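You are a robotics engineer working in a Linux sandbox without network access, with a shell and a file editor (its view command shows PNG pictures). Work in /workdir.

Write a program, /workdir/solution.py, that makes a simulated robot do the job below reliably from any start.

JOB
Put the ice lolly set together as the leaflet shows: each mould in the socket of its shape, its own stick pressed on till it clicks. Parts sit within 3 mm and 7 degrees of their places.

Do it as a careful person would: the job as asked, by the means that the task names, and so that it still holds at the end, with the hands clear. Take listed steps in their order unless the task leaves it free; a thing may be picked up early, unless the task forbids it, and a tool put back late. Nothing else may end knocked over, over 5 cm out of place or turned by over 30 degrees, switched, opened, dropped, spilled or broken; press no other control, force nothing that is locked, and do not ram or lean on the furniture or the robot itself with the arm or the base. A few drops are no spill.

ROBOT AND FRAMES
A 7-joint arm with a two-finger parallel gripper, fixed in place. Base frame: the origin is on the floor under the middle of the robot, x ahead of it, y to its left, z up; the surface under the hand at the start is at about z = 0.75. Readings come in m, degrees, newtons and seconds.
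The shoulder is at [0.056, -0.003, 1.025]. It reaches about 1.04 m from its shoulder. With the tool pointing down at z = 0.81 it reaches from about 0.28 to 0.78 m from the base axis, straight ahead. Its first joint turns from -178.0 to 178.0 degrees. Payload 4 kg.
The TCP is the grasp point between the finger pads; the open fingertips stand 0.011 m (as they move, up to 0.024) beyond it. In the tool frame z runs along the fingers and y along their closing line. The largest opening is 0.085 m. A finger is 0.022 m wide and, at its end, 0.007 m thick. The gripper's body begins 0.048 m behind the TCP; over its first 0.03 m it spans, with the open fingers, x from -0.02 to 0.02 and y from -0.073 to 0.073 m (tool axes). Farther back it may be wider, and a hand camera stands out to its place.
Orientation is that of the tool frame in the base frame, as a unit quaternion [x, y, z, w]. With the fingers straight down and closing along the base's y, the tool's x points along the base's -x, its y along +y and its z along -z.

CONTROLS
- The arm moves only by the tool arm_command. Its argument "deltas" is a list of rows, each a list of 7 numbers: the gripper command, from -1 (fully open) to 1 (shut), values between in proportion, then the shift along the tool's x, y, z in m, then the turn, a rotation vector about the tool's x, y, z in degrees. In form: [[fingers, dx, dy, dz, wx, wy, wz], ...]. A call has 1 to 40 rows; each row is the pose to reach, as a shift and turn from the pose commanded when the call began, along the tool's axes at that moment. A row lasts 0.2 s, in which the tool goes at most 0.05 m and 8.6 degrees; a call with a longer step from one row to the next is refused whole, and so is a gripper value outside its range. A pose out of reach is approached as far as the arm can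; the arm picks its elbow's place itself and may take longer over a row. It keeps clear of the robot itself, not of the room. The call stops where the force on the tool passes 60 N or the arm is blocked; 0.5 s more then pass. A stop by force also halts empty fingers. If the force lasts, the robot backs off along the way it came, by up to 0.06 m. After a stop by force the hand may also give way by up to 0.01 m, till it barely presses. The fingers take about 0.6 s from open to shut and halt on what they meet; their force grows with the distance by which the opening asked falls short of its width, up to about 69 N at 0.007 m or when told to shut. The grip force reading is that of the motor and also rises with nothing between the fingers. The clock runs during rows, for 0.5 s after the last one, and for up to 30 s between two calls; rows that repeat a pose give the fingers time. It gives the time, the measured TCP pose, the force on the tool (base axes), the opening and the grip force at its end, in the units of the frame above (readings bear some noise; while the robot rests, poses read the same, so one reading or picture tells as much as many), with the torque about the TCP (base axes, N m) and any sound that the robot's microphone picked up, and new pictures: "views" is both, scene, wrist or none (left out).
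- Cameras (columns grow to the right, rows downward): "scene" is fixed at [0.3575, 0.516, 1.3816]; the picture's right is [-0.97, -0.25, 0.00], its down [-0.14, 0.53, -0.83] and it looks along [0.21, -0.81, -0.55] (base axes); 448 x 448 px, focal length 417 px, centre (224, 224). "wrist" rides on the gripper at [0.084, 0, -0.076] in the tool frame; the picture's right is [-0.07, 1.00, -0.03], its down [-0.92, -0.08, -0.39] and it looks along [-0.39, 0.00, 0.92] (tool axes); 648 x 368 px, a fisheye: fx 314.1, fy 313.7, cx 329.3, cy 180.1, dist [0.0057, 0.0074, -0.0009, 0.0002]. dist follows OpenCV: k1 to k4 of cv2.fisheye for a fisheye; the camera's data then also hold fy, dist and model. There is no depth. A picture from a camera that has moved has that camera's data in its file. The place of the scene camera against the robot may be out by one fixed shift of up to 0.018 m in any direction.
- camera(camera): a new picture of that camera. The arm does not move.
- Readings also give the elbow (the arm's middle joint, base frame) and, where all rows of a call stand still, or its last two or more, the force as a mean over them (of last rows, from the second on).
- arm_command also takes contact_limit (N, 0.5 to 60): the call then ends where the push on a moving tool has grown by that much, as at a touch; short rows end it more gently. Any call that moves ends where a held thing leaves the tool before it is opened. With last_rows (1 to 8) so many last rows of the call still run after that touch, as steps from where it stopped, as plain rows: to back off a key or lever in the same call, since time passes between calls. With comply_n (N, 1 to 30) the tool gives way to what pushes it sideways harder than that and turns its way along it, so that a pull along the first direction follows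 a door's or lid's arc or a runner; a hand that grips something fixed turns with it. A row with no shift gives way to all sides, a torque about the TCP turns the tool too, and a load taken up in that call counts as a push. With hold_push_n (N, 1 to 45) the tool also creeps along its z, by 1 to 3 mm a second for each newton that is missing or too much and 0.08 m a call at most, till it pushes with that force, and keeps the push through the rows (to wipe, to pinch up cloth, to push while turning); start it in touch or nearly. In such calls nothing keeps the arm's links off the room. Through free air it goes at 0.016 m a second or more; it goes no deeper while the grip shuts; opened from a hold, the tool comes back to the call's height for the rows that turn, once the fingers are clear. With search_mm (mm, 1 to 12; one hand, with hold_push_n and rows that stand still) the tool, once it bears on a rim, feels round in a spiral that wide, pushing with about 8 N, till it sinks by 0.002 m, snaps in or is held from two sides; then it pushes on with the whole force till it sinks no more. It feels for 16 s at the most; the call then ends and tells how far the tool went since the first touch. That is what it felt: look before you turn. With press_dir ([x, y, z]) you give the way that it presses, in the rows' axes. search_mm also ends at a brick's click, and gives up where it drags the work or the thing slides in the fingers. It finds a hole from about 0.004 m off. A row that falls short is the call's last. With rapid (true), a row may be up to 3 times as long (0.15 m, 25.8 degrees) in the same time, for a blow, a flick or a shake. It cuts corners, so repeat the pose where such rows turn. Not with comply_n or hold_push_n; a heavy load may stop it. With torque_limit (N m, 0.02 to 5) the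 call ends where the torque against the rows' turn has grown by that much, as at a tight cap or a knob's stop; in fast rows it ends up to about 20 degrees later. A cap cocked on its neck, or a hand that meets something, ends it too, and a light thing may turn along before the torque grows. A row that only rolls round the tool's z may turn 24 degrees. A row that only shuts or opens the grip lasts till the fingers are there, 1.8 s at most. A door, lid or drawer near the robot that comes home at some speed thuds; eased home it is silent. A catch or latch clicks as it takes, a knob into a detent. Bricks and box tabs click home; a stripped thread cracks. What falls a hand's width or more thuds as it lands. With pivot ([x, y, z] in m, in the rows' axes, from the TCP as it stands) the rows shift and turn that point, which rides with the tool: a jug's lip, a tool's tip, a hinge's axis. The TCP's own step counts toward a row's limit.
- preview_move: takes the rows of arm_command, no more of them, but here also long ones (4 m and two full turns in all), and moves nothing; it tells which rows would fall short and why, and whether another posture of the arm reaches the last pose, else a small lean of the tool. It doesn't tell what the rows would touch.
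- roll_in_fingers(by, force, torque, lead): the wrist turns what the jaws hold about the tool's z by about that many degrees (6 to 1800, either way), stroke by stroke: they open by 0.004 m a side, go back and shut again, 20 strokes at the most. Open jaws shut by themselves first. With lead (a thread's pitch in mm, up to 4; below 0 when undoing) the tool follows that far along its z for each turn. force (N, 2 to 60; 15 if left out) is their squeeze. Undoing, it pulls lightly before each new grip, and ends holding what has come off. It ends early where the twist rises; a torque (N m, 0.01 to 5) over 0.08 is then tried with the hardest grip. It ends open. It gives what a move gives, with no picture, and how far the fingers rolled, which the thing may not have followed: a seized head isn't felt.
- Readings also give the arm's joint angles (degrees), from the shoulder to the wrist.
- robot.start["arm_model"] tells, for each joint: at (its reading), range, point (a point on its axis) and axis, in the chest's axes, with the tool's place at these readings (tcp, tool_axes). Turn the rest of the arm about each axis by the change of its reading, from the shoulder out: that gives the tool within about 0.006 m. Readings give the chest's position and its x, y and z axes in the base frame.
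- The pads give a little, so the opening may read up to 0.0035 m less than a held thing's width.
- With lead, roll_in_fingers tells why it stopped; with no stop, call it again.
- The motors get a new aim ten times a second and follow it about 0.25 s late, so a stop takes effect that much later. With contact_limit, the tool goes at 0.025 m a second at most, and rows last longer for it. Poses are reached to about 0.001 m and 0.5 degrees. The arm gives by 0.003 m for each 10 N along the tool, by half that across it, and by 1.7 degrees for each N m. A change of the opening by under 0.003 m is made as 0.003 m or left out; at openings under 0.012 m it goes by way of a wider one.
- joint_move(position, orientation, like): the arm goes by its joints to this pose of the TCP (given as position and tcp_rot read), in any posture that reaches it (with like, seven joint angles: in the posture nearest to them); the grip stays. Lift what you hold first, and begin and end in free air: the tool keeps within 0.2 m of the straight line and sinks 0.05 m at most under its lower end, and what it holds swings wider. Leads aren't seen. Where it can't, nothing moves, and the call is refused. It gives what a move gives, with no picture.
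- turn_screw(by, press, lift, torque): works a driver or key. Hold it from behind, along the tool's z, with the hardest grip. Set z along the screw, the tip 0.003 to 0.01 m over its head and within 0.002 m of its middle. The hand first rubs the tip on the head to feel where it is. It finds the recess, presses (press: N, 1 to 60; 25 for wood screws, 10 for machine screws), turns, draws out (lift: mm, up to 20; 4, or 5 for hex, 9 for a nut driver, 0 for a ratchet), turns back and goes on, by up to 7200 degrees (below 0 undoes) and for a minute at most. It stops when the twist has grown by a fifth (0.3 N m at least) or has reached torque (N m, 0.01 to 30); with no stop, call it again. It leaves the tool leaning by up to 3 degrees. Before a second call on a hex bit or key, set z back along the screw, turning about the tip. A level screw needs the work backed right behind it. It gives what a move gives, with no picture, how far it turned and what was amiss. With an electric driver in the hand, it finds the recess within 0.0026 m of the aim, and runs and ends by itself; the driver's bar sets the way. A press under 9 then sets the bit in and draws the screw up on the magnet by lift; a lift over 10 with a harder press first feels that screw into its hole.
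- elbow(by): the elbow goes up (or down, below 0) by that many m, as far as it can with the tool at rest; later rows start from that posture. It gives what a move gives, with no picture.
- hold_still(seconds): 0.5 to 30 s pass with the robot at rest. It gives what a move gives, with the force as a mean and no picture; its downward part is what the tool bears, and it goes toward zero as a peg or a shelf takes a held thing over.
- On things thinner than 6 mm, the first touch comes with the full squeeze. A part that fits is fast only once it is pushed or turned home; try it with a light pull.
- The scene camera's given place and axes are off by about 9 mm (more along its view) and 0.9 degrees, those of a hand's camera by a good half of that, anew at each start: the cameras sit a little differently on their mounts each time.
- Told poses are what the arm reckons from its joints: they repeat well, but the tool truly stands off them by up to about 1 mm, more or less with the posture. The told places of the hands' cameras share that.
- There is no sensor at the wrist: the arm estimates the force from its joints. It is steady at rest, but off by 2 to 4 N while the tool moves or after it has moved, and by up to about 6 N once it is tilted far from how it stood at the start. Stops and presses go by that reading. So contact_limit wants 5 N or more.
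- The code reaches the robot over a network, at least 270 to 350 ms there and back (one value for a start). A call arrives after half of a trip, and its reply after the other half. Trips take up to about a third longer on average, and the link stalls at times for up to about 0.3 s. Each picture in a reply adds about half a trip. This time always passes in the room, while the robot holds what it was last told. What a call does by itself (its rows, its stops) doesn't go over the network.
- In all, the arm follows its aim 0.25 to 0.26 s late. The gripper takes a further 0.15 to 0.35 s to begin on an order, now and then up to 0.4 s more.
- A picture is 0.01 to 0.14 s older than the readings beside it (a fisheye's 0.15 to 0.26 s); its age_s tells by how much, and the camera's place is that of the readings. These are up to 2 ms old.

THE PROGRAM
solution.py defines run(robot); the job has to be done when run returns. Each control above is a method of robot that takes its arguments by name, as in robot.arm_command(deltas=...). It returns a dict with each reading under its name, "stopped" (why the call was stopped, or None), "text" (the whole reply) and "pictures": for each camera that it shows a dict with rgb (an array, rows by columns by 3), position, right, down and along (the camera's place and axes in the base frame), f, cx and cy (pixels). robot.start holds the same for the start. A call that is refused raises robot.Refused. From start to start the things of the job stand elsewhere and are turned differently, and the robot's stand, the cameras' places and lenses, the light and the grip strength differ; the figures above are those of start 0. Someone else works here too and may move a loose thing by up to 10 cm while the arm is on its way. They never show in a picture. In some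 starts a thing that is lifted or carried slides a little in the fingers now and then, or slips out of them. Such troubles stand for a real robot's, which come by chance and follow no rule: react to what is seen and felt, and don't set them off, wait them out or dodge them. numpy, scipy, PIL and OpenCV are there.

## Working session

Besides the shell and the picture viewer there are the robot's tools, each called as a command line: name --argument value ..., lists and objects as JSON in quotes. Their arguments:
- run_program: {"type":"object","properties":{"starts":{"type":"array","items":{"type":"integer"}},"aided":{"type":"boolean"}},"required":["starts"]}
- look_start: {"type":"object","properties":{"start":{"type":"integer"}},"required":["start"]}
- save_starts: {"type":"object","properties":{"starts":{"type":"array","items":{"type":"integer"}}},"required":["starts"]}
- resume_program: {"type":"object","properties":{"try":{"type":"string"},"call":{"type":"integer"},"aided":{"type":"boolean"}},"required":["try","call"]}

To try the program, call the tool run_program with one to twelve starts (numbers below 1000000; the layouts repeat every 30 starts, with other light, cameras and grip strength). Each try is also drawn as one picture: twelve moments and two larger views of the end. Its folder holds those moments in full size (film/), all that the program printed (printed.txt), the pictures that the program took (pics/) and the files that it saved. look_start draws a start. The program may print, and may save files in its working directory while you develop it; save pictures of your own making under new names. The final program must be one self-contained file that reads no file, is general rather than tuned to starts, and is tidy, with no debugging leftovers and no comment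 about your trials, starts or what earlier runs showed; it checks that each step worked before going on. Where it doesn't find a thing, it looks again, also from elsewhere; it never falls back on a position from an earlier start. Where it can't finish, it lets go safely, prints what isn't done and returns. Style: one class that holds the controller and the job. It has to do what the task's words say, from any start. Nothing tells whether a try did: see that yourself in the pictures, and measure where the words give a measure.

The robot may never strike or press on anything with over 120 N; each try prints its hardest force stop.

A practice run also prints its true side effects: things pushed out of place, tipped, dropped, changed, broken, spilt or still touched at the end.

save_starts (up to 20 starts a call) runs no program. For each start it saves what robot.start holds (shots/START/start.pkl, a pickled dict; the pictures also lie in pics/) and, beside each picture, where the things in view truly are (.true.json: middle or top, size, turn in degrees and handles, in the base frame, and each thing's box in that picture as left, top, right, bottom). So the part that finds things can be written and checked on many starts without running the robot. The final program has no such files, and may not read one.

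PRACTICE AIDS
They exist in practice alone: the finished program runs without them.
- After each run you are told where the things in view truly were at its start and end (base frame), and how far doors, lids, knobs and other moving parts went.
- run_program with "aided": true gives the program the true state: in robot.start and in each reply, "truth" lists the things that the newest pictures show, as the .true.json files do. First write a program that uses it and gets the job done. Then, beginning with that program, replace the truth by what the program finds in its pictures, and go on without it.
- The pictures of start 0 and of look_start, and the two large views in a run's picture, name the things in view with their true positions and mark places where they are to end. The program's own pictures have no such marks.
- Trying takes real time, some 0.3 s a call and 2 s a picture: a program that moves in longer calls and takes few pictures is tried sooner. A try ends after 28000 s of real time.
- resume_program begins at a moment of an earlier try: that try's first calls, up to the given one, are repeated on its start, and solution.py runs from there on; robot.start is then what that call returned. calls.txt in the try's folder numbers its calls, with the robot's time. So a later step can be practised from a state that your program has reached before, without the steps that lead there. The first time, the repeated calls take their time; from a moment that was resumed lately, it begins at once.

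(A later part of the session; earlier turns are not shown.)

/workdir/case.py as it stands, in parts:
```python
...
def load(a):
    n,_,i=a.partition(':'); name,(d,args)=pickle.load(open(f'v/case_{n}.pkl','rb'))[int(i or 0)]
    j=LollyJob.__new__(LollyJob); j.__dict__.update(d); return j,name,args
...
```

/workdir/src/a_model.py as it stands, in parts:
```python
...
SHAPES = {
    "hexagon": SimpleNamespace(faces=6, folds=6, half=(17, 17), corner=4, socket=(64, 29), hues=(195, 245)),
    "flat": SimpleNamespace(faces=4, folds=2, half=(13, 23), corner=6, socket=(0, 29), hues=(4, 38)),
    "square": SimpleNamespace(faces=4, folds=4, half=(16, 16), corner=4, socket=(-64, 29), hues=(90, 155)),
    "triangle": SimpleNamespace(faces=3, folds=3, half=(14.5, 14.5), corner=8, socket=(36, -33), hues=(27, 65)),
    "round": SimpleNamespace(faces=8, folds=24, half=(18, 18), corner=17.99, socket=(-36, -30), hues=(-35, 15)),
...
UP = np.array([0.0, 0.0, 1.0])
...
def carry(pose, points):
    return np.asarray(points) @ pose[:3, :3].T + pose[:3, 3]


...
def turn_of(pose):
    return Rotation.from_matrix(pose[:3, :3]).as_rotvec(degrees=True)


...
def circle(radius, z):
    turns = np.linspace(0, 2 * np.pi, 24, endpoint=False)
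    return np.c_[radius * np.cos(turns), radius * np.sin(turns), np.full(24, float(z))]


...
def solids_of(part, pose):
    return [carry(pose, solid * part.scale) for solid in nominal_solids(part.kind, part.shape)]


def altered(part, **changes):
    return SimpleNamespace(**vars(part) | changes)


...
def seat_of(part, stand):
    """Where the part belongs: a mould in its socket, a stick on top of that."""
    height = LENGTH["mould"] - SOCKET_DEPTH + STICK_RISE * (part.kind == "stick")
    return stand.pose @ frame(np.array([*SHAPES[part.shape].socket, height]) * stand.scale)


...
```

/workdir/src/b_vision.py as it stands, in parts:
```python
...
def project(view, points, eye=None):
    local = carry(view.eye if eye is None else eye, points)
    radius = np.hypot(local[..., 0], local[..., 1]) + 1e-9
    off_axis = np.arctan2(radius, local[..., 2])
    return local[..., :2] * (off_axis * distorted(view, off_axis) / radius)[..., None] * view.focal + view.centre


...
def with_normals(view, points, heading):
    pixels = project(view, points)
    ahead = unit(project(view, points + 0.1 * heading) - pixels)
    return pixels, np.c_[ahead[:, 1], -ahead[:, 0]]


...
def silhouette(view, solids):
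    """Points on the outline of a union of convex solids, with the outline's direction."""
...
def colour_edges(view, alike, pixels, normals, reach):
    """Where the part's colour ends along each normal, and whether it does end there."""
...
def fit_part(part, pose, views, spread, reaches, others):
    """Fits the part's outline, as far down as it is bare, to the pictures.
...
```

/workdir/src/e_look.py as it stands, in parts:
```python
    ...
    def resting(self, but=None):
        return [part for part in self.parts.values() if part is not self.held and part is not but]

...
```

```bash
cd /workdir && cat src/b_vision.py
```

```text
# ---------------------------------------------------------------- pictures

def make_view(picture, tool, opening, mount):
    """A picture of the hand camera, white-balanced, with what is needed to measure in it."""
    told = frame(np.asarray(picture["position"]) * 1000)
    told[:3, :3] = Rotation.from_matrix(np.c_[picture["right"], picture["down"], picture["along"]]).as_matrix()
    rgb = picture["rgb"].astype(np.float32)
    some = rgb[::4, ::4].reshape(-1, 3)
    some = some[(some.min(1) > 35) & (some.min(1) > 0.62 * some.max(1))]
    if len(some):
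        rgb /= np.median(some / some.mean(1, keepdims=True), axis=0)
    hue, saturation, value = cv2.split(cv2.cvtColor(cv2.GaussianBlur(rgb, (0, 0), 0.8) / 255, cv2.COLOR_RGB2HSV))
    view = SimpleNamespace(
        told=told, tool=tool, opening=opening, rgb=rgb, hue=(hue + 60) % 360 - 60,
        saturation=saturation * np.clip(value / 0.12, 0, 1),
        grey=cv2.GaussianBlur(rgb.mean(2), (0, 0), 0.7), dist=np.asarray(picture["dist"]),
        focal=np.array([picture["f"], picture["fy"]]), centre=np.array([picture["cx"], picture["cy"]]) - 0.5)
    set_mount(view, mount)
    return view


def set_mount(view, mount):
    """Corrects the camera's told pose, and marks the pixels that lens rim and fingers leave free."""
    view.pose = view.told @ mount
    view.eye = inv(view.pose)
    rows, columns = np.indices(view.grey.shape)
    off_centre = np.hypot(columns - view.centre[0], rows - view.centre[1])
    view.free = np.uint8((view.grey > 8) | (off_centre < 0.45 * view.grey.shape[1]))
    view.free = cv2.erode(view.free, np.ones((9, 9)), borderValue=0)
    for low, high in hand_boxes(view.opening)[:6]:
        lattice = list(product(*np.linspace(low - 1.5, high + 1.5, 4).T))
        paint(view.free, project(view, carry(view.tool, lattice)), 0)


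def distorted(view, off_axis):
    square = off_axis ** 2
    k1, k2, k3, k4 = view.dist
    return 1 + square * (k1 + square * (k2 + square * (k3 + square * k4)))


def project(view, points, eye=None):
    local = carry(view.eye if eye is None else eye, points)
    radius = np.hypot(local[..., 0], local[..., 1]) + 1e-9
    off_axis = np.arctan2(radius, local[..., 2])
    return local[..., :2] * (off_axis * distorted(view, off_axis) / radius)[..., None] * view.focal + view.centre


def rays(view, pixels):
    flat = (pixels - view.centre) / view.focal
    off_axis = radius = norm(flat, axis=-1, keepdims=True)
    for _ in range(4):
        off_axis = radius / distorted(view, off_axis)
    return np.concatenate([unit(flat) * np.sin(off_axis), np.cos(off_axis)], -1) @ view.pose[:3, :3].T


def at_height(view, directions, z):
    return view.pose[:3, 3] + directions * (z - view.pose[2, 3]) / np.minimum(directions[..., 2:], -0.05)


def sample(image, pixels):
    pixels = np.float32(pixels)
    return cv2.remap(image, pixels[..., 0], pixels[..., 1], cv2.INTER_LINEAR)


def paint(mask, pixels, value):
    hull = cv2.convexHull(np.int32(np.round(np.clip(pixels, -2000, 2000) * 16)))
    cv2.fillConvexPoly(mask, hull, value, shift=4)


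def views_of(views, point, radius, count):
    """The nearest views that show all of a level disc about the point."""
    rim = np.vstack([circle(radius, 0), circle(radius / 2, 0)]) + point
    whole = [view for view in views if sample(view.free, project(view, rim)[None]).all()]
    return sorted(whole, key=lambda view: norm(view.pose[:3, 3] - point))[:count]


def solve(misfit, step, spread, softness):
    """Robust Gauss-Newton on pixel misfits, with a prior of the given spread about a zero step."""
    for _ in range(2):
        now = misfit(step)
        slope = np.stack([(misfit(step + probe * 1e-3) - now) * 1e3 for probe in np.diag(spread)], 1)
        weighted = slope.T / (1 + (now / softness) ** 2)
        step = step - spread * np.linalg.solve(weighted @ slope + np.eye(len(step)), weighted @ now + step / spread)
    return step


def along_loop(loop, spacing):
    """Evenly spaced points on a closed line, and its direction at each."""
    sides = np.roll(loop, -1, 0) - loop
    ends = np.r_[0, np.cumsum(norm(sides, axis=1))]
    at = np.arange(0, ends[-1], spacing)
    side = np.searchsorted(ends, at, "right") - 1
    heading = unit(sides[side])
    return loop[side] + heading * (at - ends[side])[:, None], heading


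def with_normals(view, points, heading):
    pixels = project(view, points)
    ahead = unit(project(view, points + 0.1 * heading) - pixels)
    return pixels, np.c_[ahead[:, 1], -ahead[:, 0]]


def across(image, pixels, normals, offsets):
    return sample(image, pixels[:, None] + normals[:, None] * offsets[..., None])


# ---------------------------------------------------------------- the stand

def spot_stand(view, z, filled=()):
    """The stand's rough pose and scale from its pattern of sockets; the given points may be filled ones."""
    cell, size = 2.0, 400
    corner = view.pose[:2, 3] - cell * size / 2
    plane = np.dstack([np.moveaxis(np.indices((size, size)), 0, -1) * cell + corner, np.full((size, size), z)])
    white = sample(view.rgb.min(2) * view.free, project(view, plane))
    around = cv2.morphologyEx(white, cv2.MORPH_CLOSE, cv2.getStructuringElement(cv2.MORPH_ELLIPSE, (25, 25)))
    holes = cv2.morphologyEx(np.uint8(white < 0.72 * around), cv2.MORPH_OPEN, np.ones((3, 3)))
    _, _, stats, middles = cv2.connectedComponentsWithStats(holes)
    area = stats[:, 4] * cell ** 2
    empty = middles[(area > 300) & (area < 1500)][:, ::-1] * cell + corner
    marks = np.array([complex(*point[:2]) for point in (*empty, *filled)])
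    pattern = np.array([complex(*form.socket) for form in SHAPES.values()])
    best, least = None, 22.0
    for (one, other), (first, second) in product(permutations(marks, 2), (pattern[[0, 2]], pattern[[3, 4]])):
        factor = (other - one) / (second - first)
        if 0.8 < abs(factor) < 1.25:
            origin = one - factor * first
            miss = np.minimum(abs(origin + factor * pattern[:, None] - marks).min(1), 12).sum()
            if miss < least:
                pose = frame((origin.real, origin.imag, z), (0, 0, np.angle(factor, deg=True)))
                best, least = SimpleNamespace(pose=pose, scale=abs(factor), miss=miss), miss
    return best


def fit_stand(stand, views, sockets, spread, reaches, parts=()):
    """Fits the mouths of the named sockets to the pictures.

    The spread covers the stand's pose (6), its scale (1) and the camera's mount (6).
    Gives the new stand, the change of the mount and the share of the outline that fits.
    """
    loops = [along_loop(socket_mouth(shape), 2.0) for shape in sockets]
    model, heading = (np.vstack(column) for column in zip(*loops))
    masks = [uncovered(view, parts) for view in views]
    step, edges = np.zeros(13), []

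    def pixels_of(step, view, points):
        world = carry(nudged(stand.pose, step), points * (stand.scale + step[6]))
        return project(view, world, inv(view.pose @ frame(step[7:10], step[10:])))

    def misfit(step):
        return np.concatenate([((pixels_of(step, view, points) - found) * normals).sum(1)
                               for view, points, found, normals in edges])

    for reach in reaches:
        edges, shown = [], 0
        for view, mask in zip(views, masks):
            pixels = pixels_of(step, view, model)
            ahead = unit(pixels_of(step, view, model + 0.1 * heading) - pixels)
            normals = np.c_[-ahead[:, 1], ahead[:, 0]]
            offsets = np.arange(-reach - 1, reach + 1.01, 0.25)
            profile = across(view.grey, pixels, normals, offsets)
            rise, offsets = profile[:, 4:] - profile[:, :-4], offsets[2:-2]
            peak = np.clip(rise - rise.max(1, keepdims=True) / 2, 0, None)
            peak *= abs(offsets - offsets[rise.argmax(1), None]) < 2
            found = pixels + normals * (peak @ offsets / (peak.sum(1) + 1e-9))[:, None]
            seen = sample(mask, pixels[None])[0] > 0
            good = seen & (rise.max(1) > 4)
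            shown += seen.sum()
            edges.append((view, model[good], found[good], normals[good]))
        step = solve(misfit, step, np.array(spread) + 1e-6, max(0.5, reach / 4))
    fitted = SimpleNamespace(pose=nudged(stand.pose, step), scale=stand.scale + step[6])
    return fitted, frame(step[7:10], step[10:]), (abs(misfit(step)) < 1.5).sum() / max(shown, 30)


# ---------------------------------------------------------------- moulds and sticks

def uncovered(view, parts):
    """The pixels that neither the hand nor the given parts cover."""
    mask = np.ones_like(view.free)
    for part in parts:
        if carry(view.eye, middle_of(part))[2] > 30:
            for solid in solids_of(part, part.pose):
                paint(mask, project(view, solid), 0)
    return cv2.erode(mask, np.ones((7, 7))) & view.free


def likeness(view, part):
    """How much each pixel has the part's colour, from 0 to 1."""
    slack = 13 if part.hue < 75 else 28
    return np.float32(np.clip((view.saturation - 0.42 * part.saturation ** 2) / 0.08, 0, 1)
                      * np.clip(3 - 3 * abs(view.hue - part.hue) / slack, 0, 1))


def silhouette(view, solids):
    """Points on the outline of a union of convex solids, with the outline's direction."""
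    eye = view.pose[:3, 3]
    sight = solids[0].mean(0) - eye
    right = unit(np.cross(view.pose[:3, 1], sight))
    axes = np.c_[right, np.cross(unit(sight), right), unit(sight)]

    def flatten(points):
        local = (points - eye) @ axes
        return local[:, :2] / local[:, 2:] * norm(sight)

    hulls = [solid[cv2.convexHull(np.float32(flatten(solid)), returnPoints=False)[:, 0]] for solid in solids]
    loops = [along_loop(hull, 2.2 * norm(sight) / view.focal[0]) for hull in hulls]
    points, heading = (np.vstack(column) for column in zip(*loops))
    flat, outer = flatten(points), np.ones(len(points), bool)
    for corners in map(flatten, hulls):
        outward = unit(np.roll(corners, -1, 0) - corners)[:, ::-1] * [1, -1]
        outer &= (flat @ outward.T - (corners * outward).sum(1)).max(1) > -0.02
    outer &= norm(np.cross(heading, unit(points - eye)), axis=1) > 0.12
    return points[outer], heading[outer]


def colour_edges(view, alike, pixels, normals, reach):
    """Where the part's colour ends along each normal, and whether it does end there."""
    offsets = np.arange(-reach - 2, reach + 2.01, 0.5)
    total = np.cumsum(across(alike, pixels, normals, offsets), 1)
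    fall, offsets = (2 * total[:, 4:-4] - total[:, :-8] - total[:, 8:]) / 4, offsets[4:-4] + 0.25
    best = (np.minimum(fall, 0.9) - 0.2 * abs(offsets) / reach).argmax(1)
    found = offsets[best]
    for _ in range(2):
        tint = across(view.rgb, pixels, normals, found[:, None] + np.arange(-3, 3.01, 0.5))
        tint = tint - tint.mean(2, keepdims=True)
        tint -= tint[:, -2:].mean(1, keepdims=True)
        inside = tint[:, :2].mean(1, keepdims=True)
        share = (tint * inside).sum(2) / ((inside ** 2).sum(2) + 1e-6)
        found = found + np.clip((share[:, 2:-2].mean(1) - 0.5) * 4.5, -1, 1)
    return pixels + normals * found[:, None], fall[np.arange(len(best)), best] > 0.5


def fit_part(part, pose, views, spread, reaches, others):
    """Fits the part's outline, as far down as it is bare, to the pictures.

    Gives the pose and the share of the outline in sight that fits.
    """
    sights = []
    for view in views:
        distance = norm(carry(pose, -UP * MIDDLE[part.kind]) - view.pose[:3, 3])
        hiding = [other for other in others
                  if other.shape == part.shape or norm(middle_of(other) - view.pose[:3, 3]) < distance]
        sights.append((view, likeness(view, part), uncovered(view, hiding)))
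    step, edges = np.zeros(6), []

    def misfit(step):
        now = nudged(pose, step)
        return np.concatenate([((project(view, carry(now, points)) - found) * normals).sum(1)
                               for view, points, found, normals in edges])

    for reach in reaches:
        edges, shown, now = [], 0, nudged(pose, step)
        for view, alike, mask in sights:
            points, heading = silhouette(view, solids_of(part, now))
            pixels, normals = with_normals(view, points, heading)
            found, good = colour_edges(view, alike, pixels, normals, reach)
            points = carry(inv(now), points)
            seen = (sample(mask, pixels[None])[0] > 0) & (points[:, 2] > -part.bare * part.scale)
            good &= seen & (sample(mask, found[None])[0] > 0)
            shown += seen.sum()
            edges.append((view, points[good], found[good], normals[good]))
        step = solve(misfit, step, np.array(spread, float), max(0.5, reach / 3))
    slack = np.concatenate([np.maximum(0.7 * view.focal[0] / norm(carry(view.eye @ now, points), axis=1), 1)
                            for view, points, _, _ in edges])
    return nudged(pose, step), (abs(misfit(step)) < slack).sum() / max(shown, 40)


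def colour_patches(view, table, known):
    """The patches of one strong colour that are of a part's size."""
    change = cv2.morphologyEx(cv2.medianBlur(view.hue, 3), cv2.MORPH_GRADIENT, np.ones((3, 3)))
    even = change < np.where(view.hue < 75, 7, 25)
    mask = np.uint8((view.saturation > 0.3) & even) & uncovered(view, known)
    count, labels, stats, _ = cv2.connectedComponentsWithStats(mask, connectivity=4)
    patches = []
    for label in np.flatnonzero(stats[1:count, 4] > 60) + 1:
        inside = labels == label
        hull = cv2.moments(cv2.convexHull(cv2.findNonZero(np.uint8(inside))))
        ray = rays(view, np.array([hull["m10"], hull["m01"]]) / max(hull["m00"], 1))
        pixel = norm(at_height(view, ray, table + 60) - view.pose[:3, 3]) / view.focal[0]
        if 350 < hull["m00"] * pixel ** 2 < 6000:
            left, top, width, height = stats[label, :4]
            near = view.grey[max(top - 8, 0):top + height + 8, max(left - 8, 0):left + width + 8]
            patches.append((*view.pose[:3, 3], *ray, np.median(view.hue[inside]),
                            np.median(view.saturation[inside]), np.median(near) / np.median(view.grey[::8, ::8])))
    return np.reshape(patches, (-1, 9))


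def coloured_things(views, table, known):
    """Places where patches of one colour meet from several views, those on a dark ground first."""
    found = [colour_patches(view, table, known) for view in views]
    owner = np.repeat(np.arange(len(views)), [len(patches) for patches in found])
    eyes, sights, looks = np.split(np.vstack(found), [3, 6], axis=1)
    heights = table + np.arange(0, 125, 3.0)[:, None]
    things = []
    for eye, sight, look in zip(eyes, sights, looks):
        same = abs(looks[:, 0] - look[0]) < (6 if look[0] < 75 else 14)
        points = eye + sight * (heights - eye[2]) / sight[2]
        votes = np.exp(-(norm(np.cross(points[:, None] - eyes[same], sights[same]), axis=2) / 8) ** 2)
        support = sum(votes[:, owner[same] == index].max(1) for index in set(owner[same]))
        best = support.argmax()
        hue, saturation, ground = np.average(looks[same], axis=0, weights=votes[best])
        things.append(SimpleNamespace(point=points[best], support=support[best], hue=hue,
                                      saturation=saturation, ground=ground))
    kept = []
    for thing in sorted(things, key=lambda thing: -thing.support):
        if thing.support > 1.6 and not any(
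                norm(thing.point - other.point) < 30 and abs(thing.hue - other.hue) < 9 for other in kept):
            kept.append(thing)
    return sorted(kept, key=lambda thing: thing.ground - 0.05 * thing.support)


def likely_poses(part, point, views, turns, known):
    """The given attitudes of the part about a point, ranked by overlap with its colour there."""
    sights = []
    for view in views:
        radius = int(75 * view.focal[0] / norm(point - view.pose[:3, 3]))
        corner = project(view, point) - radius
        window = np.dstack(np.meshgrid(*[np.arange(2 * radius)] * 2)) + corner
        mask = sample(uncovered(view, known), window)
        patch = cv2.morphologyEx(np.uint8(sample(likeness(view, part), window) > 0.5), cv2.MORPH_CLOSE, np.ones((3, 3)))
        count, labels = cv2.connectedComponents(patch & mask)
        core = labels[radius * 3 // 4:radius * 5 // 4, radius * 3 // 4:radius * 5 // 4]
        if core.any():
            patch = np.uint8(labels == np.bincount(core[core > 0]).argmax())
            sights.append((view, corner, mask, patch, cv2.findNonZero(patch)[:, 0].mean(0)))
    if len(sights) < 2:
        return []

    def drawn(pose):
        solids = solids_of(part, pose)
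        for view, corner, mask, _, _ in sights:
            shape = np.zeros_like(mask)
            for solid in solids:
                paint(shape, project(view, solid) - corner, 1)
            yield shape & mask

    to_shift = np.linalg.pinv(np.vstack([(project(view, point + np.eye(3)) - project(view, point)).T
                                         for view, *_ in sights]))
    ranked = []
    for turn in turns:
        pose = frame(point) @ turn @ frame(UP * MIDDLE[part.kind] * part.scale)
        off = [sight[4] - cv2.findNonZero(shape)[:, 0].mean(0) if shape.any() else (0, 0)
               for sight, shape in zip(sights, drawn(pose))]
        pose = frame(to_shift @ np.ravel(off)) @ pose
        overlap = [(shape & sight[3]).sum() / (shape | sight[3]).sum() for sight, shape in zip(sights, drawn(pose))]
        ranked.append((np.mean(overlap), pose))
    return sorted(ranked, key=lambda entry: -entry[0])


def attitudes(shape, upright):
    """Ways a part may stand or, if it need not be upright, lie."""
    spins = [spin(angle) for angle in np.arange(0, 360 / SHAPES[shape].folds, 15 if upright else 30)]
    if upright:
        return spins
    leans = [spin(heading) @ frame(turn=(tilt, 0, 0))
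             for tilt, every in ((35, 30), (70, 15), (90, 15), (120, 20), (180, 360))
             for heading in range(0, 360, every)]
    return [lean @ turn for lean in leans for turn in spins]


def recognise(thing, wanted, stand, views, known, upright):
    """Which of the wanted parts a coloured thing is, with its pose; None if it is none of them."""
    views = views_of(views, thing.point, 30, 4)
    bare = SEATED_BARE if norm((thing.point - stand.pose[:3, 3]) * LEVEL) < 85 else BARE
    best = None
    for kind, shape in wanted:
        low, high = SHAPES[shape].hues
        if not low < thing.hue < high:
            continue
        part = SimpleNamespace(key=(kind, shape), kind=kind, shape=shape, scale=stand.scale, hue=thing.hue,
                               saturation=thing.saturation, bare=bare[kind] if upright else np.inf)
        for overlap, pose in likely_poses(part, thing.point, views, attitudes(shape, upright), known)[:2 if upright else 8]:
            if overlap > 0.55:
                pose, fit = fit_part(part, pose, views, [10] * 3 + [5 if upright else 20] * 2 + [20],
                                     (6, 4, 3, 2, 2), known)
                if fit > (best.fit if best else 0.72):
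                    best = altered(part, pose=pose, fit=fit)
    return best


# ---------------------------------------------------------------- what else stands about

def bare_spots(views, spots):
    """Those of the spots where the ground looks even from all sides."""
    disc = np.vstack([circle(radius, BOARD_HEIGHT / 2) for radius in range(4, 41, 4)])
    contrasts = np.ones(len(spots))
    for index, spot in enumerate(spots):
        shades = [sample(view.grey, project(view, disc + spot)[None]) for view in views_of(views, spot, 40, 3)]
        contrasts[index] = max((np.ptp(shade) / shade.max() for shade in shades), default=1)
    return spots[contrasts < max(0.3, contrasts.min(initial=0.9) + 0.03)]


def board_tops(views, middle):
    """Points on the boards, which are the dark, colourless ground about the middle."""
    grid = level_grid(middle + UP * (BOARD_HEIGHT - 2), 10)
    shades = []
    for view in views:
        pixels = project(view, grid)
        hidden = (sample(view.free, pixels) == 0) | (sample(view.saturation, pixels) > 0.3)
        shades.append(np.ma.array(sample(view.grey, pixels), mask=hidden))
    shade = np.ma.median(np.ma.stack(shades), axis=0)
    dark = (shade < 0.74 * np.percentile(shade[20:-20, 20:-20].compressed(), 55)).filled(False)
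    dark = cv2.morphologyEx(np.uint8(dark), cv2.MORPH_CLOSE, np.ones((3, 3)))
    return grid[cv2.morphologyEx(dark, cv2.MORPH_OPEN, cv2.getStructuringElement(cv2.MORPH_ELLIPSE, (5, 5))) > 0]


def tall_things(views, table):
    """Points on whatever rises well above the table, by stereo between neighbouring views."""
    def mean(image):
        return cv2.blur(image, (9, 9))

    small = [cv2.resize(view.grey, None, fx=0.5, fy=0.5, interpolation=cv2.INTER_AREA) for view in views]
    fine = [np.log(image + 20) - cv2.GaussianBlur(np.log(image + 20), (0, 0), 2) for image in small]
    valid = [cv2.erode(view.free[::2, ::2], np.ones((9, 9))) for view in views]
    rows, columns = small[0].shape
    pixels = np.dstack(np.meshgrid(np.arange(columns), np.arange(rows))) * 2 + 0.5
    clouds = []
    for index, view in enumerate(views):
        sights = rays(view, pixels)
        coarse = cv2.resize(sights, None, fx=0.25, fy=0.25, interpolation=cv2.INTER_AREA)
        drop = view.pose[2, 3] - table
        heights = view.pose[2, 3] - 1 / np.linspace(1 / (drop + 15), 1 / (drop - 300), 56)
        near = np.argsort([norm(other.pose[:3, 3] - view.pose[:3, 3]) for other in views])[1:5]
        power = mean(fine[index] ** 2)
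        scores = []
        for z in heights:
            matches = []
            for other in near:
                where = np.float32(project(views[other], at_height(view, coarse, z)) - 0.5) / 2
                where = cv2.resize(where, (columns, rows))
                image = sample(fine[other], where)
                match = mean(image * fine[index]) / np.sqrt((mean(image ** 2) + 2e-5) * (power + 2e-5))
                matches.append(match * sample(valid[other], where))
            scores.append(np.sort(matches, axis=0)[-2:].mean(0))
        scores = np.array(scores)
        z = heights[scores.argmax(0)]
        rival = np.where(abs(np.arange(len(heights))[:, None, None] - scores.argmax(0)) > 4, scores, 0).max(0)
        sure = (scores.max(0) > np.maximum(0.65, rival + 0.15)) & (valid[index] > 0) & (z > table + 45)
        sure = cv2.erode(np.uint8(sure), np.ones((3, 3))) > 0
        clouds.append(at_height(view, sights, z[..., None])[sure & (fine[index] ** 2 > power)])
    trees = [cKDTree(cloud) for cloud in clouds if len(cloud)]
    points = np.vstack(clouds)
    witnesses = sum((tree.query(points, distance_upper_bound=8)[0] < 8 for tree in trees), np.zeros(len(points)))
    return points[witnesses >= 2]
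```

```bash
cd /workdir && cat pics.py replay.py case.py t_held2.py; awk '/== mould hexagon/{p=1} /== mould flat/{p=0} p' runs/027_start113/dev.txt | cut -c1-190 | head -40; awk '/== stick square/{p=1} /== stick triangle/{p=0} p' runs/027_start116/dev.txt | cut -c1-190 | head -40
```

```text
import pickle,sys,cv2,numpy as np
s,L=pickle.load(open(f'runs/{sys.argv[1]}/log.pkl','rb'))
im=[cv2.putText(np.ascontiguousarray(cv2.imdecode(L[int(i)-1][2]['pictures']['wrist']['rgb'],1)[...,::-1]),i,(5,20),0,0.6,(0,255,255)) for i in sys.argv[2:]]
if len(im)%2: im.append(im[0]*0)
cv2.imwrite('v/a.png',np.vstack([np.hstack(im[i:i+2]) for i in range(0,len(im),2)]))
# replay.py RUN [calls to draw...] : feeds the logged replies to the run's own solution.py (or the current sources with NEW=1)
import pickle,sys,os,cv2,numpy as np,copy
run=sys.argv[1]; draw=[int(a) for a in sys.argv[2:]]
start,L=pickle.load(open(f'runs/{run}/log.pkl','rb'))
class End(BaseException): pass
class Fake:
    class Refused(Exception): pass
    def __init__(s): s.start=start; s.i=0
    def __getattr__(s,n):
        def f(**k):
            if s.i>=len(L) or (draw and s.i>=max(draw)): raise End
            m,kk,o=L[s.i]; s.i+=1
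            if isinstance(o,str): raise s.Refused(o)
            return {**o,'pictures':{c:{**p,'rgb':cv2.imdecode(p['rgb'],1)} for c,p in o['pictures'].items()}}
        return f
G={'REPLAY':1}; exec(compile(open('solution.py' if os.environ.get('NEW') else f'runs/{run}/solution.py').read(),'solution.py','exec'),G)
F=Fake(); J=G['LollyJob']; saved={}
def keep(name):
    g=getattr(J,name)
    def f(j,*a):
        if name!='survey' and F.i in draw: saved.setdefault(F.i,[]).append((name,copy.deepcopy(({k:v for k,v in vars(j).items() if k!='robot'},a))))
        r=g(j,*a)
        if name=='survey' and F.i in draw: saved.setdefault(F.i,[]).append((name,copy.deepcopy(({k:v for k,v in vars(j).items() if k!='robot'},(r,)))))
        return r
    setattr(J,name,f)
for n in ('measure','measure_stand','survey','choose_grip'): keep(n)
out=sys.stdout; sys.stdout=open('v/replay.txt','w')
try: G['run'](F)
except End: pass
sys.stdout=out
for i,v in saved.items(): pickle.dump(v,open(f'v/case_{run}_{i}.pkl','wb')); print(i,[n for n,_ in v])
# case.py RUN_call[:index] ... : redoes a saved measure with the current sources and draws it
import pickle,sys,glob
exec(''.join(open(f).read() for f in sorted(glob.glob('src/[a-f]_*.py'))))
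np.set_printoptions(suppress=True,linewidth=200,precision=2)
def load(a):
    n,_,i=a.partition(':'); name,(d,args)=pickle.load(open(f'v/case_{n}.pkl','rb'))[int(i or 0)]
    j=LollyJob.__new__(LollyJob); j.__dict__.update(d); return j,name,args
def drawn(j,part,view,R=70,Z=4):
    c=np.int32(project(view,middle_of(part))); M=np.float32([[Z,0,-Z*(c[0]-R)],[0,Z,-Z*(c[1]-R)]])
    im=cv2.warpAffine(np.uint8(np.clip(view.rgb[...,::-1]*(0.6+0.4*uncovered(view,[])[...,None]),0,255)),M,(2*R*Z,2*R*Z))
    P,H=silhouette(view,solids_of(part,part.pose)); px,nm=with_normals(view,P,H); f,good=colour_edges(view,likeness(view,part),px,nm,2)
    for p,q,g in zip(px,f,good):
        cv2.circle(im,np.int32(M@[*p,1]),1,(0,255,0) if g else (0,0,255),-1)
        if g: cv2.circle(im,np.int32(M@[*q,1]),1,(255,0,255),-1)
    return im
if __name__=='__main__':
    ims=[]
    for a in sys.argv[1:]:
        j,name,(part,views)=load(a); b=part.pose.copy(); ok=j.measure(part,views)
        print(a,ok,fit_part(part,part.pose,views,[.01]*6,(2,),j.resting(part))[1],(part.pose-b)[:3,3],turn_of(part.pose@inv(b)),part.hue,part.saturation)
        big=part is j.held
        ims.append(cv2.resize(drawn(j,part,views[-1],120 if big else 70,3 if big else 4),(560,560),interpolation=cv2.INTER_AREA))
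    while len(ims)%3 and len(ims)>3: ims.append(ims[0]*0)
    cv2.imwrite('v/c.png',np.vstack([np.hstack(ims[i:i+3]) for i in range(0,len(ims),3)]))
import pickle,glob,sys,re
out=[]
for src in ('src_021','src'):
    G={}; exec(''.join(open(f).read() for f in sorted(glob.glob(src+'/[a-f]_*.py'))),G); np=G['np']; E=[]; logs={}
    for f in sorted(glob.glob('v/case_01[6-9]_*.pkl')):
        run,c=re.match(r'v/case_(.*)_(\d+).pkl',f).groups(); name,(d,args)=pickle.load(open(f,'rb'))[0]
        if name!='measure': continue
        if run not in logs: logs={run:pickle.load(open(f'runs/{run}/log.pkl','rb'))[1]}
        part,views=args; t=[t for t in logs[run][int(c)-1][2].get('truth',[]) if t['name']==f'{part.shape} lolly {part.kind}']
        if not t: continue
        j=G['LollyJob'].__new__(G['LollyJob']); vars(j).update(d); part.firm=getattr(part,'firm',True)
        ok=j.measure(part,views); e=G['carry'](part.pose,[0,0,-G['LENGTH'][part.kind]/2*part.scale])-np.array(t[0]['centre'])*1000
        E.append((f,ok,round(np.hypot(*e[:2]),1),round(e[2],1)))
    out.append(E)
print(len(E))
for a,b in zip(*out):
    if a!=b: print(*a,'->',*b[1:])
== mould hexagon call 43 clock 99.6 at [ 594.6 -568.7  849.5] tilt 1
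   choose_grip tilt 20 cost 2/3 q [-46.  61.   0.  44.   1.  55.  -5.] t0.3
   measure #48 mould [1.0] d [ 0.2 -0.3  2.3] [-0.5 -0.1  0.4] 
   measure #50 mould [0.98] d [ 0.1 -0.2 -1.4] [-0.   0.  -0.1] 
   pick w 33.7/33.8 F 44.7 q [-44.  61.   8.  44.  -8.  55.  -0.]
   measure #57 mould* [0.37, 0.48, 0.87] d [-0.2 -0.4 -3.8] [-3.8  2.6  0.3] 
   measure_stand #57 [1.0, 0.4, 0.0, 1.0, 1.0] d [ 0.5 -0.1] -0.0 
   measure #59 mould* [0.2, 0.22, 0.73, 0.6] d [-0.  -0.6 -0.9] [ 6.3  5.2 -1.4] 
   measure_stand #59 [0.89, 0.53, 0.0, 1.0, 1.0] d [-0.1  0.1] -0.0 
   #64 stopped in row 12: touch None [-1.6, 0.3, 2.3] 0.0337
   #67 stopped in row 6: touch None [0.5, 0.4, 1.7] 0.0337
   #70 stopped in row 6: touch None [0.5, 0.4, 0.7] 0.0337
   #73 stopped in row 6: touch None [0.5, -0.2, 0.5] 0.0337
   #76 stopped in row 6: touch None [-0.5, 0.2, 2.5] 0.0337
   #79 stopped in row 6: touch None [-0.6, 1.2, 1.1] 0.0337
   #82 stopped in row 7: touch None [0.0, 0.3, 0.2] 0.0337
   #85 stopped in row 6: touch None [-0.8, 0.3, 0.4] 0.0337
   #88 stopped in row 5: touch None [0.0, 1.0, 2.1] 0.0337
   push_home False off [ 2.   1.8 26. ] F [0.0, 1.0, 2.1] q [-52.  25. -33. 130. -22.   9.  73.]
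   measure #92 mould* [0.55, 0.84, 0.48, 0.84] d [ 0.9 -0.4  3. ] [-4.9  5.6  1.6] 
   measure_stand #92 [0.97, 1.0, 1.0, 1.0, 1.0] d [-0.3 -0.1] 0.1 
   measure #94 mould* [0.43, 0.68, 0.43, 0.68] d [ 0.1  0.6 -0.7] [-1.  -0.2 -0.5] 
   measure_stand #94 [1.0, 1.0, 1.0, 1.0, 1.0] d [-0. -0.] -0.1 
   #99 stopped in row 29: touch None [-0.1, -0.8, 1.7] 0.0337
   push_home True off [-0.1  0.1 -0.1] F [-0.1, -0.8, 1.7] q [   4.   32.    3.  111.   27.   42. -116.]
   let_go [1.0, 0.25]
   measure_stand #108 [1.0, 1.0, 0.83, 1.0, 1.0] d [-0.3  0.2] -0.0 
   place ok
== stick square call 228 clock 487.8 at [ 489.1 -395.4  865.4] tilt 4
   choose_grip tilt 10 cost 0/0 q [-47.  41.   0.  84.  11.  48.  35.] t0.8
   measure #230 stick [1.0] d [-0.4  0.2  1.6] [ 0.1 -0.1 -0.2] 
   measure #232 stick [1.0] d [-0.7  0.4 -0.1] [-0.5 -1.  -0.1] 
   pick w 14.7/15.3 F 60.7 q [-51.  40.  -6.  85.  -7.  45.  32.]
   measure #238 stick* [1.0] d [-0.2 -0.9 -0.9] [ 1.   0.2 -0.8] 
   measure_stand #238 [0.0, 0.5, 0.68, 0.0, 0.55] d [0. 0.] -0.0 
   measure #241 stick* [0.97] d [-0.2  0.5 -0.2] [-0.3 -0.4 -0.1] 
   measure #243 stick* [1.0] d [-0.7  0.  -0.5] [-0.6 -0.3  1. ] 
   measure #245 stick* [0.99] d [0.3 0.5 0.1] [-0.5 -0.   0.4] 
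   measure #247 stick* [1.0] d [-0.3 -0.1 -0.3] [ 0.1  0.  -0.4] 
   measure #249 stick* [0.99] d [ 0.3 -0.1  0.4] [-0.5 -0.1  0.2] 
   measure #251 stick* [1.0] d [-0.2  0.2 -0.6] [ 0.1  0.9 -0.6] 
   measure #253 stick* [1.0] d [ 0.2 -0.5  0.8] [ 0.5 -0.2 -2.9] 
   measure #255 stick* [0.97] d [ 1.1  1.  -2. ] [-0.1  0.2 -1.3] 
   measure #257 stick* [1.0] d [-0.1 -0.2 -0.8] [ 0.4 -0.2 -0.2] 
   measure #259 stick* [1.0] d [-0.3  0.   0.4] [ 0.4 -0.1  0.3] 
   measure #261 stick* [0.99] d [ 0.6  0.4 -0.3] [-1.   0.4 -0.3] 
   measure #263 stick* [0.97] d [-0.1 -0.1 -0.1] [-0.1  0.5 -0.1] 
   measure #265 stick* [1.0] d [ 0.2 -0.1  0.3] [-0.1 -0.   0.2] 
   measure #267 stick* [0.99] d [ 0.   0.2 -0.2] [ 0.3 -0.4 -0.2] 
   measure_stand #267 [0.59, 0.51, 0.93, 1.0, 0.98] d [0.4 0.1] 0.1 
   take_stock #267 stand [ 650.8 -190.5  783.2] [  -0.    -0.  -176.1] k 0.956 parts 10 ss:1.00/18 rs:0.97/1 ts:0.96/1
   measure #269 stick* [0.99] d [-0.2 -0.3 -0.5] [ 0.2 -0.  -0.2] 
   measure_stand #269 [0.0, 0.53, 0.61, 0.0, 0.0] d [0. 0.] -0.0 
   measure #271 stick* [1.0] d [ 0.6 -0.  -3.9] [ 0.   0.8 -1. ] 
   measure_stand #271 [0.4, 0.8, 0.71, 0.0, 0.85] d [-0.3 -0.1] -0.3 
   #276 None snap [-2.2, -0.1, 10.1] 0.0147
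   push_home True off [ 0.6 -0.1 -0. ] F [-2.2, -0.1, 10.1] q [-22.  52.  -5.  56.   2.  61.  12.]
   let_go [0.8, 0.18]
   measure_stand #285 [0.88, 0.98, 1.0, 0.0, 0.83] d [ 0.2 -0.2] 0.1 
   place ok
```

```bash
cd /workdir && (python3 replay.py 027_start119 192 194 226 228; python3 replay.py 027_start113 57 59 92 94) & cd /workdir && python3 replay.py 027_start122 161 163 195 197 286 288; wait; python3 case.py 027_start119_192 027_start119_194 027_start122_161 027_start122_163 027_start113_57 027_start113_59
```

```text
192 ['measure', 'measure_stand']
194 ['measure', 'measure_stand']
226 ['measure', 'measure_stand']
228 ['measure', 'measure_stand']
161 ['measure', 'measure_stand']
163 ['measure', 'measure_stand']
195 ['measure', 'measure_stand']
197 ['measure', 'measure_stand']
286 ['measure', 'measure_stand']
288 ['measure', 'measure_stand']
57 ['measure', 'measure_stand']
59 ['measure', 'measure_stand']
92 ['measure', 'measure_stand']
94 ['measure', 'measure_stand']
027_start119_192 True 0.7095435684647303 [-0.18  0.12 -0.49] [0.05 0.07 0.15] -0.7731135299846413 0.631721242764911
027_start119_194 True 0.6397058823529411 [-0.08  0.11 -1.05] [4.26 4.11 0.44] -0.7731135299846413 0.631721242764911
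027_start122_161 True 0.6869565217391305 [-0.53  0.15 -0.77] [ 0.12  0.05 -0.15] 1.6629129202559503 0.6369647564380643
027_start122_163 True 0.9859154929577465 [-0.29  0.1  -2.22] [7.94 1.6  0.66] 1.6629129202559503 0.6369647564380643
027_start113_57 True 0.553763440860215 [-0.23 -0.41 -3.77] [-3.83  2.6   0.27] 212.15217440458218 0.6306536434790023
027_start113_59 True 0.67 [-0.01 -0.62 -0.94] [ 6.26  5.19 -1.4 ] 212.15217440458218 0.6306536434790023
```

View /workdir/v/c.png

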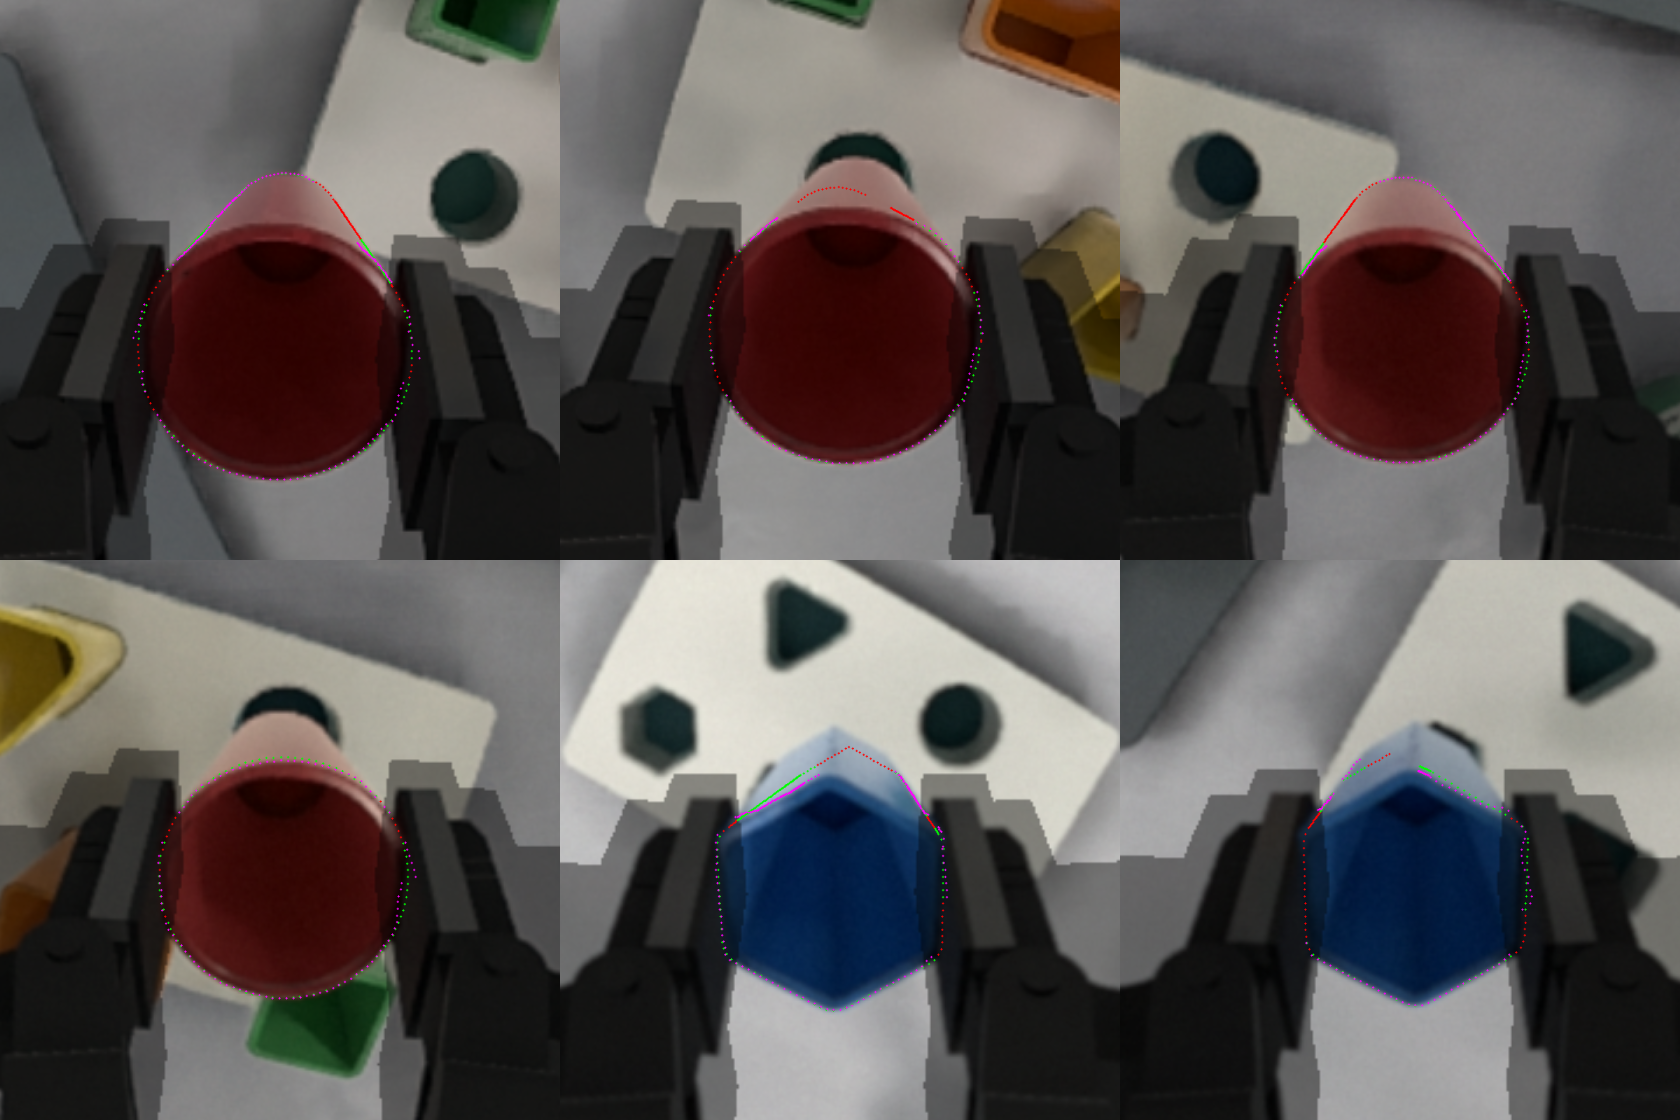

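```bash
cd /workdir && rm -rf src_027 && cp -r src src_027 && cat > t_pale.py <<'E'
import sys,glob,re
sys.argv=sys.argv[:1]+[]
exec(open('case.py').read().split("if __name__")[0])
old=likeness
def likeness(view,part):
    if getattr(part,'step',0): return np.float32(view.saturation*np.cos(np.radians(view.hue-part.hue))/part.step)
    return old(view,part)
for f in sorted(glob.glob('v/case_027_*.pkl')):
    a=f[7:-4]; j,name,args=load(a)
    if name!='measure': continue
    part,views=args
    s=a+(' firm' if part.firm else ' free')
    for step in (0,0.15,0.1,0.07):
        p=altered(part,step=step)
        sp,r=([.15,.15,4,.15,.15,.7],14) if part.firm else ([2,2,2,2,2,4],8)
        pose,fit=fit_part(p,part.pose,views,sp,(r,8,5,3,2,2),j.resting(part))
        s+=f' | {fit:.2f} {(pose-part.pose)[2,3]:5.1f} {norm(turn_of(pose@inv(part.pose))):4.1f}'
    print(s)
E
python3 t_pale.py; (python3 replay.py 027_start117 346 & python3 replay.py 027_start121 341; wait; python3 replay.py 027_start116 238 269)
```

```text
027_start113_57 firm | 0.37  -2.3  0.2 | 0.90  -2.1  0.2 | 1.00  -2.2  0.2 | 1.00  -2.2  0.2
027_start113_59 firm | 0.20   0.6  0.2 | 0.69  -0.6  1.7 | 0.69  -0.6  1.7 | 0.69  -0.6  1.7
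027_start113_92 free | 0.55   4.0  4.4 | 0.85  -1.0  1.6 | 0.88  -1.0  1.5 | 0.90  -0.6  1.1
027_start113_94 free | 0.43  -1.5  1.4 | 0.86  -0.3  0.5 | 0.88  -0.4  0.5 | 0.89  -0.4  0.5
027_start119_192 firm | 0.71  -0.5  0.2 | 0.79  -0.4  0.2 | 0.99  -0.4  0.1 | 1.00  -0.4  0.2
027_start119_194 firm | 0.41   0.2  0.3 | 0.73   0.3  0.1 | 1.00   0.3  0.1 | 1.00   0.2  0.1
027_start119_226 free | 0.70   0.1  2.1 | 0.88  -1.8  5.3 | 0.89  -1.5  4.1 | 0.92  -2.6  4.4
027_start119_228 free | 0.47   0.7  2.6 | 0.88  -1.1  4.0 | 0.88  -1.1  3.6 | 0.88  -1.2  3.5
027_start122_161 firm | 0.68  -0.8  0.2 | 0.78  -0.7  0.1 | 1.00  -0.6  0.1 | 1.00  -0.6  0.1
027_start122_163 firm | 0.37  -0.3  0.2 | 0.61  -0.1  0.4 | 1.00   0.1  0.4 | 1.00   0.0  0.4
027_start122_195 free | 0.72   0.1  0.3 | 0.79  -0.8  0.9 | 1.00  -0.7  2.0 | 1.00  -0.7  2.0
027_start122_197 free | 0.78  -0.4  1.2 | 1.00  -0.5  1.6 | 1.00  -0.6  1.8 | 1.00  -0.6  1.8
027_start122_286 firm | 0.66   0.2  0.2 | 1.00   0.3  0.2 | 1.00   0.3  0.2 | 1.00   0.3  0.2
027_start122_288 firm | 0.29   0.1  0.1 | 0.94   0.1  0.2 | 0.95   0.1  0.2 | 0.96   0.1  0.2
341 ['survey', 'measure_stand', 'measure_stand', 'measure_stand', 'measure_stand', 'measure_stand', 'measure_stand', 'measure_stand', 'measure_stand', 'measure_stand', 'measure_stand', 'measure_stand', 'measure_stand', 'measure_stand', 'measure_stand', 'measure_stand']
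346 ['survey', 'measure_stand', 'measure_stand', 'measure_stand', 'measure_stand', 'measure_stand', 'measure_stand', 'measure_stand', 'measure_stand', 'measure_stand', 'measure_stand', 'measure_stand', 'measure_stand', 'measure_stand', 'measure_stand', 'measure_stand']
238 ['measure', 'measure_stand']
269 ['measure', 'measure_stand']
```

```bash
cd /workdir && cat > t_st.py <<'E'
import sys,glob,re
A=sys.argv[1:]
exec(open('case.py').read().split("if __name__")[0])
ims=[]
for a in A:
    j,name,(guess,views)=load(a)
    for view in views[:2]:
        c=np.int32(project(view,guess.pose[:3,3]+UP*60)); R=140; Z=2
        M=np.float32([[Z,0,-Z*(c[0]-R)],[0,Z,-Z*(c[1]-R)]])
        im=cv2.warpAffine(np.uint8(np.clip(view.rgb[...,::-1]*(0.6+0.4*view.free[...,None]),0,255)),M,(2*R*Z,2*R*Z))
        for shape in SHAPES:
            key=('stick',shape) if ('stick',shape) in j.done else ('mould',shape)
            if key not in j.done: continue
            part=altered(j.parts[key],pose=seat_of(j.parts[key],guess))
            P,H=silhouette(view,solids_of(part,part.pose)); px,nm=with_normals(view,P,H); f,good=colour_edges(view,likeness(view,part),px,nm,2)
            keep=carry(inv(part.pose),P)[:,2]>-part.bare*part.scale
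            for p,g in zip(px[keep],good[keep]): cv2.circle(im,np.int32(M@[*p,1]),1,(0,255,0) if g else (255,0,255),-1)
        ims.append(im)
while len(ims)%3: ims.append(ims[0]*0)
cv2.imwrite('v/c.png',np.vstack([np.hstack(ims[i:i+3]) for i in range(0,len(ims),3)]))
E
python3 t_st.py 027_start121_341:1 027_start117_346:1 027_start116_238:1 027_start116_269:1
```

```text
(no output)
```

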